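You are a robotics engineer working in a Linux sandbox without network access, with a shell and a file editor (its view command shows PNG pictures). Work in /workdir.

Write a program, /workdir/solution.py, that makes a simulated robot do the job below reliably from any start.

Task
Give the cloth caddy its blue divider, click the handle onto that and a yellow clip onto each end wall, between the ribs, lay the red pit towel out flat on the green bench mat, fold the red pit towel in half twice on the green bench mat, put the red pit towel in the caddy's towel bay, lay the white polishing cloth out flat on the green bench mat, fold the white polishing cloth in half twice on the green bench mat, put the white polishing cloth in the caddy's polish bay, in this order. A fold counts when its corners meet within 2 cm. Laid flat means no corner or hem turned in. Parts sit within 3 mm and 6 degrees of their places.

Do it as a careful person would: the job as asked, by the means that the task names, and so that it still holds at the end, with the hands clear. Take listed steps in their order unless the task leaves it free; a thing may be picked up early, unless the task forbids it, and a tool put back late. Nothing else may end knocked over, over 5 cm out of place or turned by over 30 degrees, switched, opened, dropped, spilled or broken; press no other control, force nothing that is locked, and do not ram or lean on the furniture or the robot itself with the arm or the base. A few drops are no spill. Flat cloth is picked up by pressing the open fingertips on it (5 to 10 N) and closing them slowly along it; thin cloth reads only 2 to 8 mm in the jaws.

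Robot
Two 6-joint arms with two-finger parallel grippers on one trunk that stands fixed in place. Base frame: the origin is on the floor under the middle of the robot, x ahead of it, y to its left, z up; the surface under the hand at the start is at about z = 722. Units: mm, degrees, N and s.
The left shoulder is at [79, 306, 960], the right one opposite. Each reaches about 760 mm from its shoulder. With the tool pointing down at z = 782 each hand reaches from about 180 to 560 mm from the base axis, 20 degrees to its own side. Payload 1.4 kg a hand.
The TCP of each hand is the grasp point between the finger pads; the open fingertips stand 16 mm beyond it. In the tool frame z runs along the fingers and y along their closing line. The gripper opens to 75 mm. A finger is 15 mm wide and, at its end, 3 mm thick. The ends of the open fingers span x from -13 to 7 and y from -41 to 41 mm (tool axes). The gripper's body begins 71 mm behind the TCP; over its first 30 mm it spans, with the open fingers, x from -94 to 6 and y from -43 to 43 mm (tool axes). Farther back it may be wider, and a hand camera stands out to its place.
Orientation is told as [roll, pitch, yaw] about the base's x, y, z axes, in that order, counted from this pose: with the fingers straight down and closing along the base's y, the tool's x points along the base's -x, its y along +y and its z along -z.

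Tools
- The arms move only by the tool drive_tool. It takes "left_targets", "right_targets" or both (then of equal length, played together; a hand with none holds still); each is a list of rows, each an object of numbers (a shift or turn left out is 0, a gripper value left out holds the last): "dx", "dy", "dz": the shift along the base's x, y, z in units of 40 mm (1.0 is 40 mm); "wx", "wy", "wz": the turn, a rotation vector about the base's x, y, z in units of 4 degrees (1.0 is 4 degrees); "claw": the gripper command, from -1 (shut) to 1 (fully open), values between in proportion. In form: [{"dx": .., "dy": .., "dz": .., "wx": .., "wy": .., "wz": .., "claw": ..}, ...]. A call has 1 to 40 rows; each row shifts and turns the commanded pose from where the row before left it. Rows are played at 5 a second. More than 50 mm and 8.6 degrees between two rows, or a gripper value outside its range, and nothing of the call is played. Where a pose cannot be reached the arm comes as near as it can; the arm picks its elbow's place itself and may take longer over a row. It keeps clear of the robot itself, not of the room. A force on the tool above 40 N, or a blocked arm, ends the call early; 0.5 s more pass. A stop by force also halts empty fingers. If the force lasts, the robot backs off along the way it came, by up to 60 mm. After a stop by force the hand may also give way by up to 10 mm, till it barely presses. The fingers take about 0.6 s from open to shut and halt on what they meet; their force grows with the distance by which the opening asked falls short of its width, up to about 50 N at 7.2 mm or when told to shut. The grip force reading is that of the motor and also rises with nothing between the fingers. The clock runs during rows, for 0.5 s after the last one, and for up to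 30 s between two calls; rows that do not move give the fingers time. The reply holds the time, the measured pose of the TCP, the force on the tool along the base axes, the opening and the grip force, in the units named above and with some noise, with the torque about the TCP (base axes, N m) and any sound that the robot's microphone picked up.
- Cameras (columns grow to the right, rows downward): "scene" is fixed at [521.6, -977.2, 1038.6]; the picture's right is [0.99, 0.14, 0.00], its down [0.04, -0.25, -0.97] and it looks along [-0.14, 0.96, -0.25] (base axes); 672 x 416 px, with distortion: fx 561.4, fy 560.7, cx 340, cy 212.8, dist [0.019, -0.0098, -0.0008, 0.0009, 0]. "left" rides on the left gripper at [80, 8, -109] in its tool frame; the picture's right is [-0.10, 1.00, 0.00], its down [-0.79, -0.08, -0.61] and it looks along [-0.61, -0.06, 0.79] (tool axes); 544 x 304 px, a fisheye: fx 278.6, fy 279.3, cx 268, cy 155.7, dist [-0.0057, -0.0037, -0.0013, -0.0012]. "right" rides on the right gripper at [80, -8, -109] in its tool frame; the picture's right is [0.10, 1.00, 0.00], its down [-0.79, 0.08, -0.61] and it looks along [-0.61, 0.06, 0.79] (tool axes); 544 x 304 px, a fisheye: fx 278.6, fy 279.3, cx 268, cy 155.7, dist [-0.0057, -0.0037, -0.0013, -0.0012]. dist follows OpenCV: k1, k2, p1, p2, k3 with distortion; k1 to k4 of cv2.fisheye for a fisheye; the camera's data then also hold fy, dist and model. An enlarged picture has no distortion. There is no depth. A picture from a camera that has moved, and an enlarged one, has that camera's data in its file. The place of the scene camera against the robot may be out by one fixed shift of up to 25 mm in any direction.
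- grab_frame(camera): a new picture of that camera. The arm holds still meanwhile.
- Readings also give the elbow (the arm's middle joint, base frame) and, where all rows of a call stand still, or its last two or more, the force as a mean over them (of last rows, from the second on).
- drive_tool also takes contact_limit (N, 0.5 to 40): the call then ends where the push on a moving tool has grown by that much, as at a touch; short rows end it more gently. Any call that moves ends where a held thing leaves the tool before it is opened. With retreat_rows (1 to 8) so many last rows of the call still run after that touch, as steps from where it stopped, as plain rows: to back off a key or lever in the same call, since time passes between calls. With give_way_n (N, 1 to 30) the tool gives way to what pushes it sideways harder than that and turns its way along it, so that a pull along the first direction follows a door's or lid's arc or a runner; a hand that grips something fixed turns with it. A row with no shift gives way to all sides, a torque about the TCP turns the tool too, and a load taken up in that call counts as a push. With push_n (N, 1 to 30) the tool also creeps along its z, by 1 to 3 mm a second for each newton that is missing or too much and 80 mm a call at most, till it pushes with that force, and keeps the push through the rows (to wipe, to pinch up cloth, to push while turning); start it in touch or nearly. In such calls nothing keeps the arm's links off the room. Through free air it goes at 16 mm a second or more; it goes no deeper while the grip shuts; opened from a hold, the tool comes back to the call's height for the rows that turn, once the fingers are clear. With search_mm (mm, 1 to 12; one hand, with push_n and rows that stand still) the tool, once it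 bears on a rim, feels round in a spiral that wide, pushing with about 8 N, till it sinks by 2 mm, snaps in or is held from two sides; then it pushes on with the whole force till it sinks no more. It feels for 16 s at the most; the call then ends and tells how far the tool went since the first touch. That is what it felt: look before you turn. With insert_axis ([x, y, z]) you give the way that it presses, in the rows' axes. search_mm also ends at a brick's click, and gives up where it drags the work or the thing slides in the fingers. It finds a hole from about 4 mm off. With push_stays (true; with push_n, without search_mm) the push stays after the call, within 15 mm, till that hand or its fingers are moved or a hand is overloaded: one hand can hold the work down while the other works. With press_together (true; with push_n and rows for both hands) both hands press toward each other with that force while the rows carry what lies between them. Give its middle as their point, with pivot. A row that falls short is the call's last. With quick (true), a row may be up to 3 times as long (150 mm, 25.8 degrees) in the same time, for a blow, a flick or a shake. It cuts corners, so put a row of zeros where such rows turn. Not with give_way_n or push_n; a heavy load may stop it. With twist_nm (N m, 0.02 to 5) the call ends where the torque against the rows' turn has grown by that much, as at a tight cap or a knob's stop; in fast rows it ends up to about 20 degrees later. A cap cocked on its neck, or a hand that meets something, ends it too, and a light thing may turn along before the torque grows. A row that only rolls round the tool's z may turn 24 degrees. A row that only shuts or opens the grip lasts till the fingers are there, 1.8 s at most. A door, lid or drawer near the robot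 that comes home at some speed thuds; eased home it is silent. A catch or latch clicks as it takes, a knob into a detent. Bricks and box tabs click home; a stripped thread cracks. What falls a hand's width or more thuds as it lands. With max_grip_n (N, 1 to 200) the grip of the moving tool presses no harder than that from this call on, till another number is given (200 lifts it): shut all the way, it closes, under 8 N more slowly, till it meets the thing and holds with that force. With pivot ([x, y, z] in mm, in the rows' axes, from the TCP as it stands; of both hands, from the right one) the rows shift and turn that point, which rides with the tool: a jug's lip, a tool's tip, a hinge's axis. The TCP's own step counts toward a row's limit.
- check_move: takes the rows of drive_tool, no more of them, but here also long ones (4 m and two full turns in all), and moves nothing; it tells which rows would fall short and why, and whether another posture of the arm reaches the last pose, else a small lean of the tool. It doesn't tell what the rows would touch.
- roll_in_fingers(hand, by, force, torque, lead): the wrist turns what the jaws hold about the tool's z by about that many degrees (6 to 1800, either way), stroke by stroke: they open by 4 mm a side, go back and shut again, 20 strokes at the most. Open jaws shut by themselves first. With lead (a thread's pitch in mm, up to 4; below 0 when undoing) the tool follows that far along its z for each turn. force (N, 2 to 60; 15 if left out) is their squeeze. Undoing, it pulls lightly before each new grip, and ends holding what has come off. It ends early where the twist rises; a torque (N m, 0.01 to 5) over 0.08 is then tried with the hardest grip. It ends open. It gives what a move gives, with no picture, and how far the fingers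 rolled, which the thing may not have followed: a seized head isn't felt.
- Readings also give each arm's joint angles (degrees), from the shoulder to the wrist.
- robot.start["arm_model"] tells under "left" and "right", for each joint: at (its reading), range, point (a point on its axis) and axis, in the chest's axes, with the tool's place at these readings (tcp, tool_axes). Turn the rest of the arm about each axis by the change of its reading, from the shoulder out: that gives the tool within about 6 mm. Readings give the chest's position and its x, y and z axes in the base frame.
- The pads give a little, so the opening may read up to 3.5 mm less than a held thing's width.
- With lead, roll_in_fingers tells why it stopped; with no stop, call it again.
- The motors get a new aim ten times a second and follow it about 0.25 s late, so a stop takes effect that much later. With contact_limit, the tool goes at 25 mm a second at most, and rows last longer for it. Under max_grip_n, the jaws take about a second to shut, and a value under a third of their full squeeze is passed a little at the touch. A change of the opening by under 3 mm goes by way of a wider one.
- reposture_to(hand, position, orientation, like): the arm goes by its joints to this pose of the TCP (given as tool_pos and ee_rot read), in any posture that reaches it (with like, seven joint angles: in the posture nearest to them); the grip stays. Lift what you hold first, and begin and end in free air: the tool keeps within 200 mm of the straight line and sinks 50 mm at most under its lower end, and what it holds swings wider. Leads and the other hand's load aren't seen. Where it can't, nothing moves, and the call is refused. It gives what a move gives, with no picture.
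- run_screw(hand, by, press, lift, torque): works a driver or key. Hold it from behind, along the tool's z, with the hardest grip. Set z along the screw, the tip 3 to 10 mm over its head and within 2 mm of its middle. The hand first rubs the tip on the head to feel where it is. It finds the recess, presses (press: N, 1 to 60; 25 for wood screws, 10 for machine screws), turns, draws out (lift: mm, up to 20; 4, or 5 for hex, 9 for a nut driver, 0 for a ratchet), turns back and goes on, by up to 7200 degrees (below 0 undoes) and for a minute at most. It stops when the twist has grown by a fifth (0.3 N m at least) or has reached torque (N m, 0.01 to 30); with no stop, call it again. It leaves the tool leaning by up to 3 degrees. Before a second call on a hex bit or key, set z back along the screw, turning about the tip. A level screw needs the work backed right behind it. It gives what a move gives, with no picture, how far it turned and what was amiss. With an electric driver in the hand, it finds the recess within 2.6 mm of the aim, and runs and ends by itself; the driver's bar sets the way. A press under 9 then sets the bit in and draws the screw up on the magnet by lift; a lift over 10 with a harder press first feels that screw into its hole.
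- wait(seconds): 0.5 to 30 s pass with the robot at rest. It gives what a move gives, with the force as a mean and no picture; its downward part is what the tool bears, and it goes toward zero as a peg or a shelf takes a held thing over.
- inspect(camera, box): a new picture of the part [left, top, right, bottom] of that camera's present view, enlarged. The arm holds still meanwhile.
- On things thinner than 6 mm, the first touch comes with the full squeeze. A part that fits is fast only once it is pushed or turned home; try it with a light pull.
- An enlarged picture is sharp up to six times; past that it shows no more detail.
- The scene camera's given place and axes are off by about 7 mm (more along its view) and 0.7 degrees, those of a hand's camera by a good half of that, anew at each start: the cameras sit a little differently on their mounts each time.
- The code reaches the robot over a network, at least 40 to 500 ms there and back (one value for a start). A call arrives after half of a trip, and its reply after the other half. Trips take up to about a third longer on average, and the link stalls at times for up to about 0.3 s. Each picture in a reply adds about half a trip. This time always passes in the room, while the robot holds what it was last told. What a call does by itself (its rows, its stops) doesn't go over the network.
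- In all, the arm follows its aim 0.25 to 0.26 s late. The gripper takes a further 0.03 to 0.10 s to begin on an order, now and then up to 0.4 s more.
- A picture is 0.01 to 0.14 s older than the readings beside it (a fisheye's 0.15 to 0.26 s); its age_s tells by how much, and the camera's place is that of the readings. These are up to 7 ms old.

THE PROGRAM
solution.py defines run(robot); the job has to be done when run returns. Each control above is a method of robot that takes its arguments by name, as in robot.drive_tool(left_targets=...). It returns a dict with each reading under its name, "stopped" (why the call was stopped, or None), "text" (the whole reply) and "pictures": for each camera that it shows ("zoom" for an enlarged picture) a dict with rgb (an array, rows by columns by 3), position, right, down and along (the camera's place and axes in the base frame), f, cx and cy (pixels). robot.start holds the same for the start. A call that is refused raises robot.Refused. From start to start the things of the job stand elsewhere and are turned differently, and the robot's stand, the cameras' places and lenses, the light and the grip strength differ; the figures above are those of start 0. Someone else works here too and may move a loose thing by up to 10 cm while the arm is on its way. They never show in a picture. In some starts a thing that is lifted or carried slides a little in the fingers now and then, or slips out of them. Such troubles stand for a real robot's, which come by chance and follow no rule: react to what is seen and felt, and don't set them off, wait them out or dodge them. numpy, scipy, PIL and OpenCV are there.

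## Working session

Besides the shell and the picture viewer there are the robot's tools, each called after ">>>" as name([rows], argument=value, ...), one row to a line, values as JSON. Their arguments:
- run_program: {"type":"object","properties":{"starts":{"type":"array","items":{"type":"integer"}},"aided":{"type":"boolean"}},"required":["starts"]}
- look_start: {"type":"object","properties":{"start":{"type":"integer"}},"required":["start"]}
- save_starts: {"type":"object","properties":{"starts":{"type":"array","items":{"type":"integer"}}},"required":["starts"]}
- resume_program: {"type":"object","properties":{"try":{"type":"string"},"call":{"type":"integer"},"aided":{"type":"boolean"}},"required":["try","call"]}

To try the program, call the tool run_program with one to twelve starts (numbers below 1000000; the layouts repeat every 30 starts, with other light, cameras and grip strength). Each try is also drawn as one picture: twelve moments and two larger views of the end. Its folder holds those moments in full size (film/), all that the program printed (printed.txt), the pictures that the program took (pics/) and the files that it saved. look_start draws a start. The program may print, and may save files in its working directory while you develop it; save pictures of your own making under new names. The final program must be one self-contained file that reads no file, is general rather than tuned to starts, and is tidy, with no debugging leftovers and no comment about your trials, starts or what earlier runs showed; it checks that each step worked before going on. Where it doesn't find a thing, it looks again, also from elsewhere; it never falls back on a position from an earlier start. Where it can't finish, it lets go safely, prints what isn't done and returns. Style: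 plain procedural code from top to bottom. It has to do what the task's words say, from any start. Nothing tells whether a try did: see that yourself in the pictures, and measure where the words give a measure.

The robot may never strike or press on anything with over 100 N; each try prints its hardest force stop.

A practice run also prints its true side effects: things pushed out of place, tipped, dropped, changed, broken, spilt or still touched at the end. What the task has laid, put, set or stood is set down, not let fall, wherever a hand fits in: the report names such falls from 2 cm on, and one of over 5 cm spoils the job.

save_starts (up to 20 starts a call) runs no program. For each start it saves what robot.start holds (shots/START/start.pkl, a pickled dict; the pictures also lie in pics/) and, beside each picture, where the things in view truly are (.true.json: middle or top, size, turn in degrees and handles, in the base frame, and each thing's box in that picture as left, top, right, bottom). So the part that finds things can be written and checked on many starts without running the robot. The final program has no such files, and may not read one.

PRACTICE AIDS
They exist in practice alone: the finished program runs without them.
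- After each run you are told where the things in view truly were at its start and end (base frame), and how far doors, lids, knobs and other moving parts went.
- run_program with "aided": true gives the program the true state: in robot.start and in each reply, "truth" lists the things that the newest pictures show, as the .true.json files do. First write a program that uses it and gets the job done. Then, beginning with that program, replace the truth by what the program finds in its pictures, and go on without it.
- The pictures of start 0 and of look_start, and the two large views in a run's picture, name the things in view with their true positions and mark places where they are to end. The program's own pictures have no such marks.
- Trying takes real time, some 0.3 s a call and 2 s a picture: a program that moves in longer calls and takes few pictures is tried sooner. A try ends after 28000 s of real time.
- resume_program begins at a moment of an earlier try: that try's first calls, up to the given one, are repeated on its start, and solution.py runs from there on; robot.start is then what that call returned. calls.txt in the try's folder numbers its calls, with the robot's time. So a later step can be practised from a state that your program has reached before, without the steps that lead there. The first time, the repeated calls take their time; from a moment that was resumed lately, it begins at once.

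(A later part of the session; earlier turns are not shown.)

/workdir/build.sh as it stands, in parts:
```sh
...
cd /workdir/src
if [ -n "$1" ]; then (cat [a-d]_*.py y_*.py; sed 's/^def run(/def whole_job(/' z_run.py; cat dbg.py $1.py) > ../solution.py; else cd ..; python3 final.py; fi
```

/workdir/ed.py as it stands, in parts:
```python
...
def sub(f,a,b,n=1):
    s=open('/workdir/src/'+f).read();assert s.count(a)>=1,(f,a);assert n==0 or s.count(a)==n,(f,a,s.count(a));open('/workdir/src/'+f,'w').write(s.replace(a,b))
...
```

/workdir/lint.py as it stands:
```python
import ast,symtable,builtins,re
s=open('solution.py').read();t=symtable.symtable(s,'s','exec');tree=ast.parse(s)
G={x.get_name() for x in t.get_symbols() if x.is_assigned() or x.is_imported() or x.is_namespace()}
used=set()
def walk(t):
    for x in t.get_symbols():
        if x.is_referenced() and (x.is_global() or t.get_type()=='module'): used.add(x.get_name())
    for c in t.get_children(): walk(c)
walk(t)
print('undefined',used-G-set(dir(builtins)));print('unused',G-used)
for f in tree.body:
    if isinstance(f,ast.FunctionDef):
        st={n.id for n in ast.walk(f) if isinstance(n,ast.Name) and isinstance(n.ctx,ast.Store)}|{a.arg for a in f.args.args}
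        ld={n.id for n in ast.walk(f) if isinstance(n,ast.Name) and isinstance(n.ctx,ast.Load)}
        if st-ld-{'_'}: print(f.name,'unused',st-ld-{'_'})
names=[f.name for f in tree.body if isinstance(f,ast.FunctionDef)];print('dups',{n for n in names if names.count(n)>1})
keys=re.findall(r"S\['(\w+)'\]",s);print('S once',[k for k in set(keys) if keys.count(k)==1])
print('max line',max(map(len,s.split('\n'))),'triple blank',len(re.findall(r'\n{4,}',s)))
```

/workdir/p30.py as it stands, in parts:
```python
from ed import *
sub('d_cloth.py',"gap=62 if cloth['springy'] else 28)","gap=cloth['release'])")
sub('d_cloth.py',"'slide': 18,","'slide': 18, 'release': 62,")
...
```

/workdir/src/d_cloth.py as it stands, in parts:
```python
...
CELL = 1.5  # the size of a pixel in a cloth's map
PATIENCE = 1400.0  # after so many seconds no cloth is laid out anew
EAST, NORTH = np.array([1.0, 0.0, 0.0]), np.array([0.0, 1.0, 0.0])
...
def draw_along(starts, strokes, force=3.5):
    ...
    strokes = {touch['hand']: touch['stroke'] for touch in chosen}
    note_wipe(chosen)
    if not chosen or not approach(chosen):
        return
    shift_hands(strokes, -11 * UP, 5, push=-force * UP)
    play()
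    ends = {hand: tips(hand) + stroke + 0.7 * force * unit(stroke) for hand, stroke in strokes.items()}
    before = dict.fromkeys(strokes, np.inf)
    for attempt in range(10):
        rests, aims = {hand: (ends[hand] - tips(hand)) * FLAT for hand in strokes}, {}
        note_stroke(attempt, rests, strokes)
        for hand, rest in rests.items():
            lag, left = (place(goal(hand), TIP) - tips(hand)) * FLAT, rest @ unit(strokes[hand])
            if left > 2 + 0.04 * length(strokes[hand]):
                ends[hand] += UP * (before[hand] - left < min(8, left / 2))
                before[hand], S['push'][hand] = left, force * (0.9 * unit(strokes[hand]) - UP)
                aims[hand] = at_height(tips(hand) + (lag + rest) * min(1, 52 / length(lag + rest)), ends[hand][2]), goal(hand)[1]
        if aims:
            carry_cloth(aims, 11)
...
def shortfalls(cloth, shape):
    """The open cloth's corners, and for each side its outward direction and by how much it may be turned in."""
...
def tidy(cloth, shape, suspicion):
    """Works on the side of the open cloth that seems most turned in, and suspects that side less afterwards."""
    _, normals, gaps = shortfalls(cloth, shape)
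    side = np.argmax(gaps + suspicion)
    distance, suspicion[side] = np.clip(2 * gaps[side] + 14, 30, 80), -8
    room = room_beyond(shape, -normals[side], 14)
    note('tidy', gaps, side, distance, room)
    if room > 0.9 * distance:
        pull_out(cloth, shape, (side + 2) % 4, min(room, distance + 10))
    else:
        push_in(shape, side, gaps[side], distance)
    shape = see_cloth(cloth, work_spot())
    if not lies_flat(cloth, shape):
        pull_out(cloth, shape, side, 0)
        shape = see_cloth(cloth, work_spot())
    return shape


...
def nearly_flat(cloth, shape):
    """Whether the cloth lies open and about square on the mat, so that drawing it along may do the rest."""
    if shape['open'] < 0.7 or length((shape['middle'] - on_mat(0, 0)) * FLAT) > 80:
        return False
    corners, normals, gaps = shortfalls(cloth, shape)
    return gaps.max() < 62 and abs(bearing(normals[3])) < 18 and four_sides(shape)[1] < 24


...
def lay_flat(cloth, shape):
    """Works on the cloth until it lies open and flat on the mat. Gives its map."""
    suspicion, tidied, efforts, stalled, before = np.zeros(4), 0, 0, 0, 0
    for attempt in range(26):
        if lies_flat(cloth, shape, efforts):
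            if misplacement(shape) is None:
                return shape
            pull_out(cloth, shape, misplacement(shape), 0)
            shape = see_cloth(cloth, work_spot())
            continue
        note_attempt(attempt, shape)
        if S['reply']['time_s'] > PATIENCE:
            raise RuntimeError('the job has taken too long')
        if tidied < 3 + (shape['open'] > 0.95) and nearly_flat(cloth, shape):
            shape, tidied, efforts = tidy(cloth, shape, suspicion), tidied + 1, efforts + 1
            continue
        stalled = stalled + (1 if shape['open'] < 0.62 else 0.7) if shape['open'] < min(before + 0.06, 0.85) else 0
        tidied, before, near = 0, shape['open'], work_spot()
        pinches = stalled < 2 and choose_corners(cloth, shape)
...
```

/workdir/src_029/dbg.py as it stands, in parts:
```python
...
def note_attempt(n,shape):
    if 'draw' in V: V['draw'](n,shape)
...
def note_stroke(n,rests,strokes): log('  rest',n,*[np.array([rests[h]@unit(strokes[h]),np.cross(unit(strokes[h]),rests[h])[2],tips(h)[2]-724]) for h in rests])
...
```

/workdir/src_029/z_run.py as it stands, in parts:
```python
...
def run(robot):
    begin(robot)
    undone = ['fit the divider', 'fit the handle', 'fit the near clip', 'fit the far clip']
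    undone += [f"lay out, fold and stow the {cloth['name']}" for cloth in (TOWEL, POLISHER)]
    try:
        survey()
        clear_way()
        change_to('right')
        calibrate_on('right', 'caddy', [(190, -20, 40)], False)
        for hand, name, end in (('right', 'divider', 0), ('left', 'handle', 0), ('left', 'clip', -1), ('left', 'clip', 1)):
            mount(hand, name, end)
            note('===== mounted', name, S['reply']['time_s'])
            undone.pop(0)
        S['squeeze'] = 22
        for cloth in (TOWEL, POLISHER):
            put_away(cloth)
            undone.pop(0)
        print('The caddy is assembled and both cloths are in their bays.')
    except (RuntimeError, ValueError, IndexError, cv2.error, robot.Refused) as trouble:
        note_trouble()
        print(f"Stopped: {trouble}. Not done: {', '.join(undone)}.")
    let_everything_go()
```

```bash
cd /workdir; python3 - <<'E'
from ed import *
f='d_cloth.py'
sub(f,"    for attempt in range(10):\n        rests","    for _ in range(10):\n        rests")
sub(f,"note_stroke(attempt,","note_stroke(_,")
sub(f,"for attempt in range(26):","for _ in range(26):")
sub(f,"note_attempt(attempt,","note_attempt(_,")
sub(f,"    corners, normals, gaps = shortfalls(cloth, shape)\n    return gaps.max()","    _, normals, gaps = shortfalls(cloth, shape)\n    return gaps.max()")
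sub('z_run.py',"""{', '.join(undone)}""","""{'; '.join(undone)}""")
E
./build.sh; python3 lint.py; sed -n 50,75p src/dbg.py | cut -c1-200; sed -n '119,$p' src/dbg.py | cut -c1-200; sed -n 1116,1478p solution.py
```

```text
undefined set()
unused {'run'}
dups set()
S once []
max line 163 triple blank 0
def run(robot):
    def dog(): log('WATCHDOG'); dump(); os._exit(3)
    t=threading.Timer(LIMIT,dog); t.daemon=True; t.start()
    try: main(Spy(robot))
    except Exception: log('EXC',traceback.format_exc()[-700:])
    finally: log('END sim',S['reply']['time_s'],'real',time.time()-T0,'cpu',time.process_time()); dump(); t.cancel()
def offset(): return frame('mat')[0]-np.array(TRUTH['green bench mat'][0]['top'])*FLAT if 'green bench mat' in TRUTH else frame('caddy')[0]-np.array(TRUTH['cloth caddy'][0]['centre'])*FLAT
def own(cloth): return np.array(TRUTH[cloth['name']][0]['own_corners'])+offset()
def note_cloth(cloth,what):
    S['robot'].grab_frame(camera='scene');log_cloth(cloth,what)
def log_cloth(cloth,what):
    t=TRUTH[cloth['name']][0];c=own(cloth)
    log(what,'open',t['lies_open'],'top',t['top_z'],'own',(c-on_mat(0,0)).round().astype(int).tolist(),'d',[int(length((c[i]-c[j])*FLAT)) for i,j in((0,1),(1,2),(2,3),(3,0),(0,2),(1,3))])
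def note_shape(cloth,shape):
    S['cloth']=cloth;c,s=four_sides(shape);shape['view']['cloth']=dict(cloth,own=own(cloth),outline=shape['outline'],truth=TRUTH[cloth['name']][0]);shape['view']['pinches']=S['pinched']=[]
    log('SHAPE',shape['open'],shape['whole'],'stray',float(s),sides_of(c));log_cloth(cloth,'  true')
RNG=np.random.default_rng(START)
def rel(p): return (np.array(p)-on_mat(0,0)).round().astype(int).tolist()
def note_pressed(*a): pass
def note_scene(): S['robot'].grab_frame(camera='scene')
def note_pinch(what,ps):
    if what=='shut': S['pinched']+=[(p['inner'],p['outer']) for p in ps]
    for p in ps:
        h=p['hand'];o=unit((p['outer']-p['inner'])*FLAT);d=tips(h)-p['inner']
        if what=='shut': log(what,h,'open',opening(h),'tilt',round(np.degrees(np.arccos(min(1,-p['pose'][1][2,2])))),'dir',round(bearing(o)),'off',np.array([d@o,np.cross(o,d)[2],tips(h)[2]-724]),'Fz',
    if what!='shut': log(what,[opening(p['hand']) for p in ps],rel(own(S['cloth'])))
if MOCK:
    _plan=plan
    def plan(hand,pose=None,claw=None,step=35,rows=None,push=None): _plan(hand,pose,claw,step,rows,None if S['held'] else push)
# ---------------------------------------------------------------- fitting the parts

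ENTRY = {'divider': 40.0, 'handle': 10.0, 'clip': 14.0}  # how far above its seat a part first meets the caddy or the divider
FORCES = {'divider': (3, 6), 'handle': (8, 14), 'clip': (8,)}
SEARCH = [(0, 0), (-2.2, 0), (0, 2), (2.2, 0), (0, -2), (-2, -1.5)]


def seat_of(name, end=0):
    height = {'divider': FLOOR + 31, 'handle': FLOOR + 62, 'clip': RIM - 5}[name]
    return compose(frame('caddy'), (np.array([177.5 * end, 0, height]), yaw(90)))


def as_felt(view, pose):
    """Corrects a pose found in a view by what the arm's model is off by there."""
    return compose(true_pose(view['hand'], view['read'], errors_of(view['hand'])), compose(invert(view['tool']), pose))


def holds(carry):
    return -4.5 < opening(carry['hand']) - carry['width'] < 1.5


def let_go(hand, gap):
    """Opens the hand where it stands and draws it back."""
    relax(hand)
    plan(hand, claw=opening(hand), rows=1)
    plan(hand, claw=gap, rows=2)
    pause(hand, 2)
    back = raised((place(goal(hand), [0, 0, -10]), goal(hand)[1]), 5)
    plan(hand, back, step=8)
    plan(hand, raised(back, 30), step=15)
    if not play():
        plan(hand, raised(back, 30), gap, step=12)
        play()
    S['held'].pop(hand, None)
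    loosen('caddy', 2)


def sight_source(carry, view):
    """Where the part to be picked stands in a close view, or None if it is not about where it was."""
    name, views = carry['name'], [blanked(view, fitted_parts())]
    level = length(unit(carry['source'][0] - view['camera'][0]) * FLAT)
    pose, share = fit_part(views, name, lengthwise(name, carry['source'], 0), [2, 2, 0.3 + 4 * level ** 4, 0.1, 0.1, 3], 12)
    if share > (0.25 if name == 'handle' else 0.5):
        return pose
    guesses = [shifted(carry['source'], offset) for offset in sorted(ground(np.zeros(3), 12, 6).reshape(-1, 3), key=length)]
    pose, share = fit_part(views, name, guesses, [4, 4, 0.5 + 4 * level ** 4, 0.1, 0.1, 10], 12)
    return pose if share > 0.42 else None


def pick(carry):
    """Grips a part and lifts it. Tells whether the hand has it."""
    hand, name = carry['hand'], carry['name']
    depth = SIZE[name][2] / 2 - place(carry['grip'], [7, 0, TIP[2]])[2]
    change_to(hand)
    travel(hand, raised(compose(carry['source'], carry['grip']), depth + 28), carry['gap'])
    for glance in range(4):
        view = look(hand)
        locate(view)
        source = sight_source(carry, view)
        if not source:
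            if not glance:
                return False
            break
        carry['source'], pose = source, as_felt(view, compose(source, carry['grip']))
        if not glance:
            hover(hand, raised(pose, depth), 13)
        if line_up(hand, raised(pose, depth), tolerance=1.0 if name == 'divider' else 1.7) and glance:
            break
    dip(hand, max(2, tips(hand)[2] - place(pose, TIP)[2] - depth + 2), 2)
    plan(hand, pose, step=5)
    for _ in range(2):
        if not play() or tool(hand)[0][2] - pose[0][2] < 2.2:
            break
        dip(hand, min(7, tool(hand)[0][2] - pose[0][2]), 2)
    arrived = play() and tool(hand)[0][2] - pose[0][2] < min(4.5, depth - 2)
    if arrived:
        plan(hand, claw=carry['width'] - 3, rows=4)
        plan(hand, claw=0, rows=1)
        pause(hand, 1)
        play()
    if not arrived or not holds(carry):
        let_go(hand, carry['gap'])
        return False
    S['held'][hand] = carry
    S['aside'] = [box for box in S['aside'] if length(box[0][0] - carry['source'][0]) > 30]
    carry['grip'] = carry['picked'] = place(carry['grip'], local(pose, tool(hand)[0]) * [1, 0, 1]), carry['grip'][1]
    plan(hand, raised(pose, 20), step=6)
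    plan(hand, raised(pose, 90 if name == 'divider' else 55), step=20)
    play()
    return still_holds(carry)


def still_holds(carry):
    if not holds(carry):
        S['held'].pop(carry['hand'], None)
    return holds(carry)


def lower(hand, pose, force):
    """Goes down to a pose in short stages for as long as the hand follows."""
    left = tool(hand)[0][2] - pose[0][2]
    for _ in range(8):
        before = left
        plan(hand, raised(pose, max(-1, left - 10)), rows=4, push=-force * UP)
        play()
        left = tool(hand)[0][2] - pose[0][2]
        if left < 1.5 or before - left < 3:
            return


def measure_hold(carry, view):
    """Finds how the part sits in the fingers: as it was picked up, or else slid from where it last showed."""
    name = carry['name']
    for grip, spread, count in ((carry['picked'], [1.5, 0.7, 0.8, 1, 2, 1], 1), (carry['grip'], [4, 1, 4, 1.5, 10, 1.5], 3)):
        pose, share = fit_part([view], name, lengthwise(name, compose(view['tool'], invert(grip)), count), spread, 32,
                               view['tool'][1], place(view['tool'], [0, 0, 8]), 'not mat' if name == 'handle' else None)
        if share > 0.42:
            carry['grip'] = compose(invert(pose), view['tool'])
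            return


def set_down(carry):
    hand = carry['hand']
    travel(hand, raised(compose(carry['target'], carry['grip']), 20))
    measure_hold(carry, look(hand, FINGERS))
    plan(hand, raised(compose(carry['target'], carry['grip']), -1), step=4)
    play()
    let_go(hand, carry['gap'])
    if not in_caddy(carry['target'][0]):
        S['aside'].append((carry['target'], carry['size']))


def astray(carry, pose):
    """Where the middle of the held part's underside is, from where it belongs, in the caddy's axes."""
    point = local(carry['grip'], -carry['size'][2] / 2 * UP)
    return (place(tool(carry['hand']), point) - place(pose, point)) @ frame('caddy')[1]


def engaged(carry, pose, depth=4):
    """Whether the held part has entered its seat, rather than resting on it or passing beside it."""
    off = astray(carry, pose)
    return off[2] < ENTRY[carry['name']] - depth and abs(off[0]) < 4


def caught(carry, pose):
    """Whether the held part is deep enough in its seat to be let go. In doubt, tries whether it can be drawn off sideways."""
    off = astray(carry, pose)
    if not engaged(carry, pose) or off[2] > 12:
        return False
    if abs(off[0]) > 2:
        relax(carry['hand'])
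        plan(carry['hand'], rows=3, push=2 * np.sign(off[0]) * frame('caddy')[1][:, 0])
        play()
    return abs(astray(carry, pose)[0] - off[0]) < 3


def touch_down(carry, pose):
    """Lowers the held part until it meets the mouth of its seat."""
    for _ in range(3):
        height = astray(carry, pose)[2] - ENTRY[carry['name']]
        if height > 2.5:
            dip(carry['hand'], min(height + 1, 16), 3)
            play()


def feel_in(carry, pose, places, force, level):
    """Presses the held part on the mouth of its seat in one place after another, until it snaps in or sinks below a level."""
    hand, snaps = carry['hand'], S['snaps']
    relax(hand)
    start, shift = goal(hand), np.zeros(3)
    for target in places:
        for _ in range(4):
            shift[:2] += np.clip(1.1 * (target - astray(carry, pose)[:2]), -2.5, 2.5)
            resting = at_height(start[0] + frame('caddy')[1] @ shift, tool(hand)[0][2]), start[1]
            plan(hand, raised(resting, 0.5), rows=2, push=np.zeros(3))
            pause(hand, 1)
            plan(hand, raised(resting, -3), rows=1)
            plan(hand, rows=2, push=-force * UP)
            moved = play()
            off = astray(carry, pose)
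            if not moved or S['snaps'] > snaps or off[2] < level or length(off[:2]) > 9:
                return
            if length(target - off[:2]) < 1:
                break


def line_up_over(carry, seat):
    """Lines the held part up over a seat by sight. Gives the tool's pose for the seat, or None if the caddy had moved away."""
    hand, entry = carry['hand'], ENTRY[carry['name']]
    for glance in range(2):
        view = look(hand, WIDE)
        if not caddy_in_place(view):
            return None
        sight = unit(place(frame('caddy'), seat[0]) - view['camera'][0]) * FLAT
        nearer = -2 * length(sight) ** 5 * sight  # along a flat line of sight the seat seems farther than it is
        pose = as_felt(view, compose(shifted(compose(frame('caddy'), seat), nearer), carry['grip']))
        if not glance:
            hover(hand, raised(pose, entry), 12)
        line_up(hand, raised(pose, entry), local(carry['grip'], -carry['size'][2] / 2 * UP), 1.1 if glance else 2)
    return pose


def insert(carry):
    """Puts the held part into its seat and lets go of it. Tells whether it got that far."""
    hand, name, entry = carry['hand'], carry['name'], ENTRY[carry['name']]
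    seat = carry['seat'] = compose(invert(frame('caddy')), carry['target'])
    snaps = S['snaps']
    for attempt in range(7):
        if name == 'handle' and attempt % 2 == 0:  # it is too glossy to be measured against the caddy
            travel(hand, sight_pose(hand, place(frame('mat'), [-50, 60, MAT_TOP]), 200, slant=0.5))
            measure_hold(carry, look(hand, FINGERS))
        travel(hand, raised(compose(compose(frame('caddy'), seat), carry['grip']), entry + 22), height=CLEAR + 25 * (name == 'divider'))
        if name != 'handle':
            measure_hold(carry, look(hand, AHEAD if name == 'divider' else FINGERS))
        pose = line_up_over(carry, seat)
        if not still_holds(carry):
            return False
        if not pose:
            continue
        touch_down(carry, pose)
        feel_in(carry, pose, SEARCH, 3.5 if name == 'divider' else 5, entry - 4)
        for force in FORCES[name]:
            if engaged(carry, pose, 2.5) and S['snaps'] == snaps and (name != 'divider' or astray(carry, pose)[2] > 3):
                lower(hand, shifted(pose, frame('caddy')[1] @ astray(carry, pose) * FLAT / 2), force)
        if name == 'handle' and S['snaps'] == snaps and engaged(carry, pose, 2.5):
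            feel_in(carry, pose, [(astray(carry, pose)[0], y) for y in (-3, 3, -5, 5, 0)], 10, -6)
        if name == 'clip' and S['snaps'] == snaps and engaged(carry, pose, 2.5) and astray(carry, pose)[2] > 5:  # an end rests on a rib
            feel_in(carry, pose, [(astray(carry, pose)[0], y) for y in (0, 2.5, -2.5)], 8, astray(carry, pose)[2] - 3.5)
        if S['snaps'] > snaps or caught(carry, pose):
            let_go(hand, carry['gap'])
            return True
        relax(hand)
        plan(hand, raised(tool(hand), entry + 20 - astray(carry, pose)[2]), step=8)
        play()
        loosen('caddy', 2)
    if name == 'divider':
        raise RuntimeError('the divider does not go into its place')
    set_down(dict(carry, target=carry['source']))
    return False


def press_home(hand, name, part, force):
    """Presses on a part's top with the shut fingers."""
    top = part[0] + SIZE[name][2] / 2 * UP
    poses = [aim(top, heading, tilt) for tilt in range(0, 58, 3) for heading in outward(hand, top) + np.array([0, -15, 15, 30])]
    shape = hand_points(hand, 0)
    pose = min(poses, key=lambda pose: awkwardness(hand, pose, shape, fitted_parts() if name == 'clip' else []) + 10 * pose[1][2, 2])
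    touch = np.array([np.interp(-pose[1][2, 0], [0, 0.2], [1, 6]), 0, TIP[2]])
    pose = top - pose[1] @ touch, pose[1]
    travel(hand, raised(pose, 24), 0)
    hover(hand, pose, 13)
    line_up(hand, pose, touch, 1.2)
    for _ in range(2):
        if play() and tool(hand)[0][2] - pose[0][2] > 4.5:
            dip(hand, tool(hand)[0][2] - pose[0][2], 3)
    if name == 'handle' and abs(part[1][2, 0]) > 0.09:  # its high end rests on the divider's tab, and is drawn off that
        plan(hand, rows=2, push=-4 * UP)
        plan(hand, shifted(goal(hand), 12 * np.sign(part[1][2, 0]) * part[1][:, 0]), rows=4)
    aside = local(frame('caddy'), part[0])[1]
    if name == 'clip' and abs(aside) > 1.8:  # it sits against a rib, and is drawn toward the middle
        plan(hand, rows=2, push=-7 * UP)
        plan(hand, shifted(goal(hand), -16 * np.sign(aside) * frame('caddy')[1][:, 1]), rows=5)
    plan(hand, rows=4, push=-force * UP)
    play()
    plan(hand, rows=2, push=np.zeros(3))
    plan(hand, raised(pose, 40), step=15)
    play()
    loosen('caddy', 2)


def inspect_seat(name, end):
    """Looks at a part's seat from two sides. Gives the part's pose there, or None if it doesn't show."""
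    views = []
    change_to('left')
    for spin, tilt in ((-60, 6), (20, 10 if end < 0 else 36)):
        travel('left', sight_pose('left', seat_of(name, end)[0], 200, spin, tilt), 75)
        views.append(look('left'))
        caddy_in_place(views[-1])
    seat = seat_of(name, end)
    pose, share = fit_part(views, name, [raised(seat, lift) for lift in (0, 4, 8, 12)], [1.5, 0.6, 3, 2, 2, 1], 7, seat[1])
    return pose if share > 0.35 else None


def shake_down(carry):
    """Shoves a clip that has caught on a rib to and fro between the loose jaws, so that it drops in between the ribs."""
    hand, seat = carry['hand'], carry['seat']
    travel(hand, raised(compose(compose(frame('caddy'), seat), carry['grip']), ENTRY['clip'] + 22), 58)
    pose = line_up_over(carry, seat)
    if not pose:
        return
    for _ in range(3):
        if play() and astray(carry, pose)[2] > 9:
            dip(hand, min(astray(carry, pose)[2] - 7, 16), 3)
    play()
    relax(hand)
    plan(hand, claw=carry['width'] + 4, rows=4)
    middle = goal(hand)
    for shift in (12, -12, 3):
        plan(hand, shifted(middle, shift * frame('caddy')[1][:, 1]), step=4)
        pause(hand, 1)
        play()
    let_go(hand, 58)
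    loosen('caddy', 4)


def made_fast(carry, end, snaps):
    """Makes sure that an inserted part is home: by its snap, or else by sight and by pressing on it."""
    name = carry['name']
    if name == 'handle' and S['snaps'] == snaps:
        press_home('left', name, seat_of(name, end), 10)
    for force in (10, 10, 12, 16, 22, 0) if name == 'clip' else (10, 16, 22, 0):
        if S['snaps'] > snaps:
            return True
        pose = inspect_seat(name, end)
        if not pose:
            return False
        off = pose[0] - seat_of(name, end)[0]
        if name == 'divider' and length(off) < 2.5 and pose[1][2, 2] > np.cos(np.radians(3)):
            return True
        if name == 'clip' and off[2] > 4 and carry['width'] == SIZE[name][0] and 0 < force < 20:
            shake_down(carry)
        elif force:
            press_home('left', name, pose, force)
    return length(off) < 4 and pose[1][2, 2] > np.cos(np.radians(8))


def clear_way():
    """Moves the loose parts that the divider would land on to the mat."""
    for _ in range(6):
        change_to('left')
        loose = look_for_parts('left', 'handle', place(frame('caddy'), [BAY['polish'], 0, FLOOR]), 90, (0, 60))
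        spans = [local(frame('caddy'), place(pose, box_corners(size)))[:, 0] for pose, size in loose]
        blocking = [box for box, span in zip(loose, spans) if span.min() < 11 and span.max() > -11]
        if not blocking:
            return
        name = 'clip' if blocking[0][1] is SIZE['clip'] else 'handle'
        carry = choose_carries('left', name, [blocking[0][0]], seat_of(name, name == 'clip'), loose, False)[0]
        if pick(carry):
            set_down(carry)
    raise RuntimeError("a loose part stays in the divider's way")


def mount(hand, name, end=0):
    """Finds a loose part and fits it to the caddy."""
    for _ in range(5):
        change_to(hand)
        sources, loose = find_parts(hand, name)
        if name == 'divider':
            S.setdefault('holder', ((at_height(sources[0][0], TABLE + HOLDER[2] / 2), sources[0][1]), HOLDER))
        carries = choose_carries(hand, name, sources, seat_of(name, end), loose)
        if len(carries) == 2:
            if not pick(carries[0]):
                continue
            set_down(carries[0])
        snaps = S['snaps']
        if pick(carries[-1]) and insert(carries[-1]) and made_fast(carries[-1], end, snaps):
            seat = compose(invert(frame('caddy')), seat_of(name, end))
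            S['fitted'] += [(raised(seat, -11), PLATE), (raised(seat, 20), TAB)] if name == 'divider' else [(seat, SIZE[name])]
            return
    raise RuntimeError(f'the {name} could not be picked up and fitted')


# ---------------------------------------------------------------- seeing cloth
```

```bash
cd /workdir; diff src_028/a_motion.py src/a_motion.py | head; diff src_028/b_vision.py src/b_vision.py | head; diff src_028/c_parts.py src/c_parts.py | grep -c '^[<>]'; sed -i 's/^PATIENCE = 1400.0/PATIENCE = 1300.0/' src/d_cloth.py; ./build.sh; python3 lint.py; grep -n "^PATIENCE" solution.py; grep -n "truth\|open(\|pickle\|MOCK" solution.py; cp solution.py solution_031.py; cp -r src src_031
```

```text
42
undefined set()
unused {'run'}
dups set()
S once []
max line 163 triple blank 0
1481:PATIENCE = 1300.0  # after so many seconds no cloth is laid out anew
```

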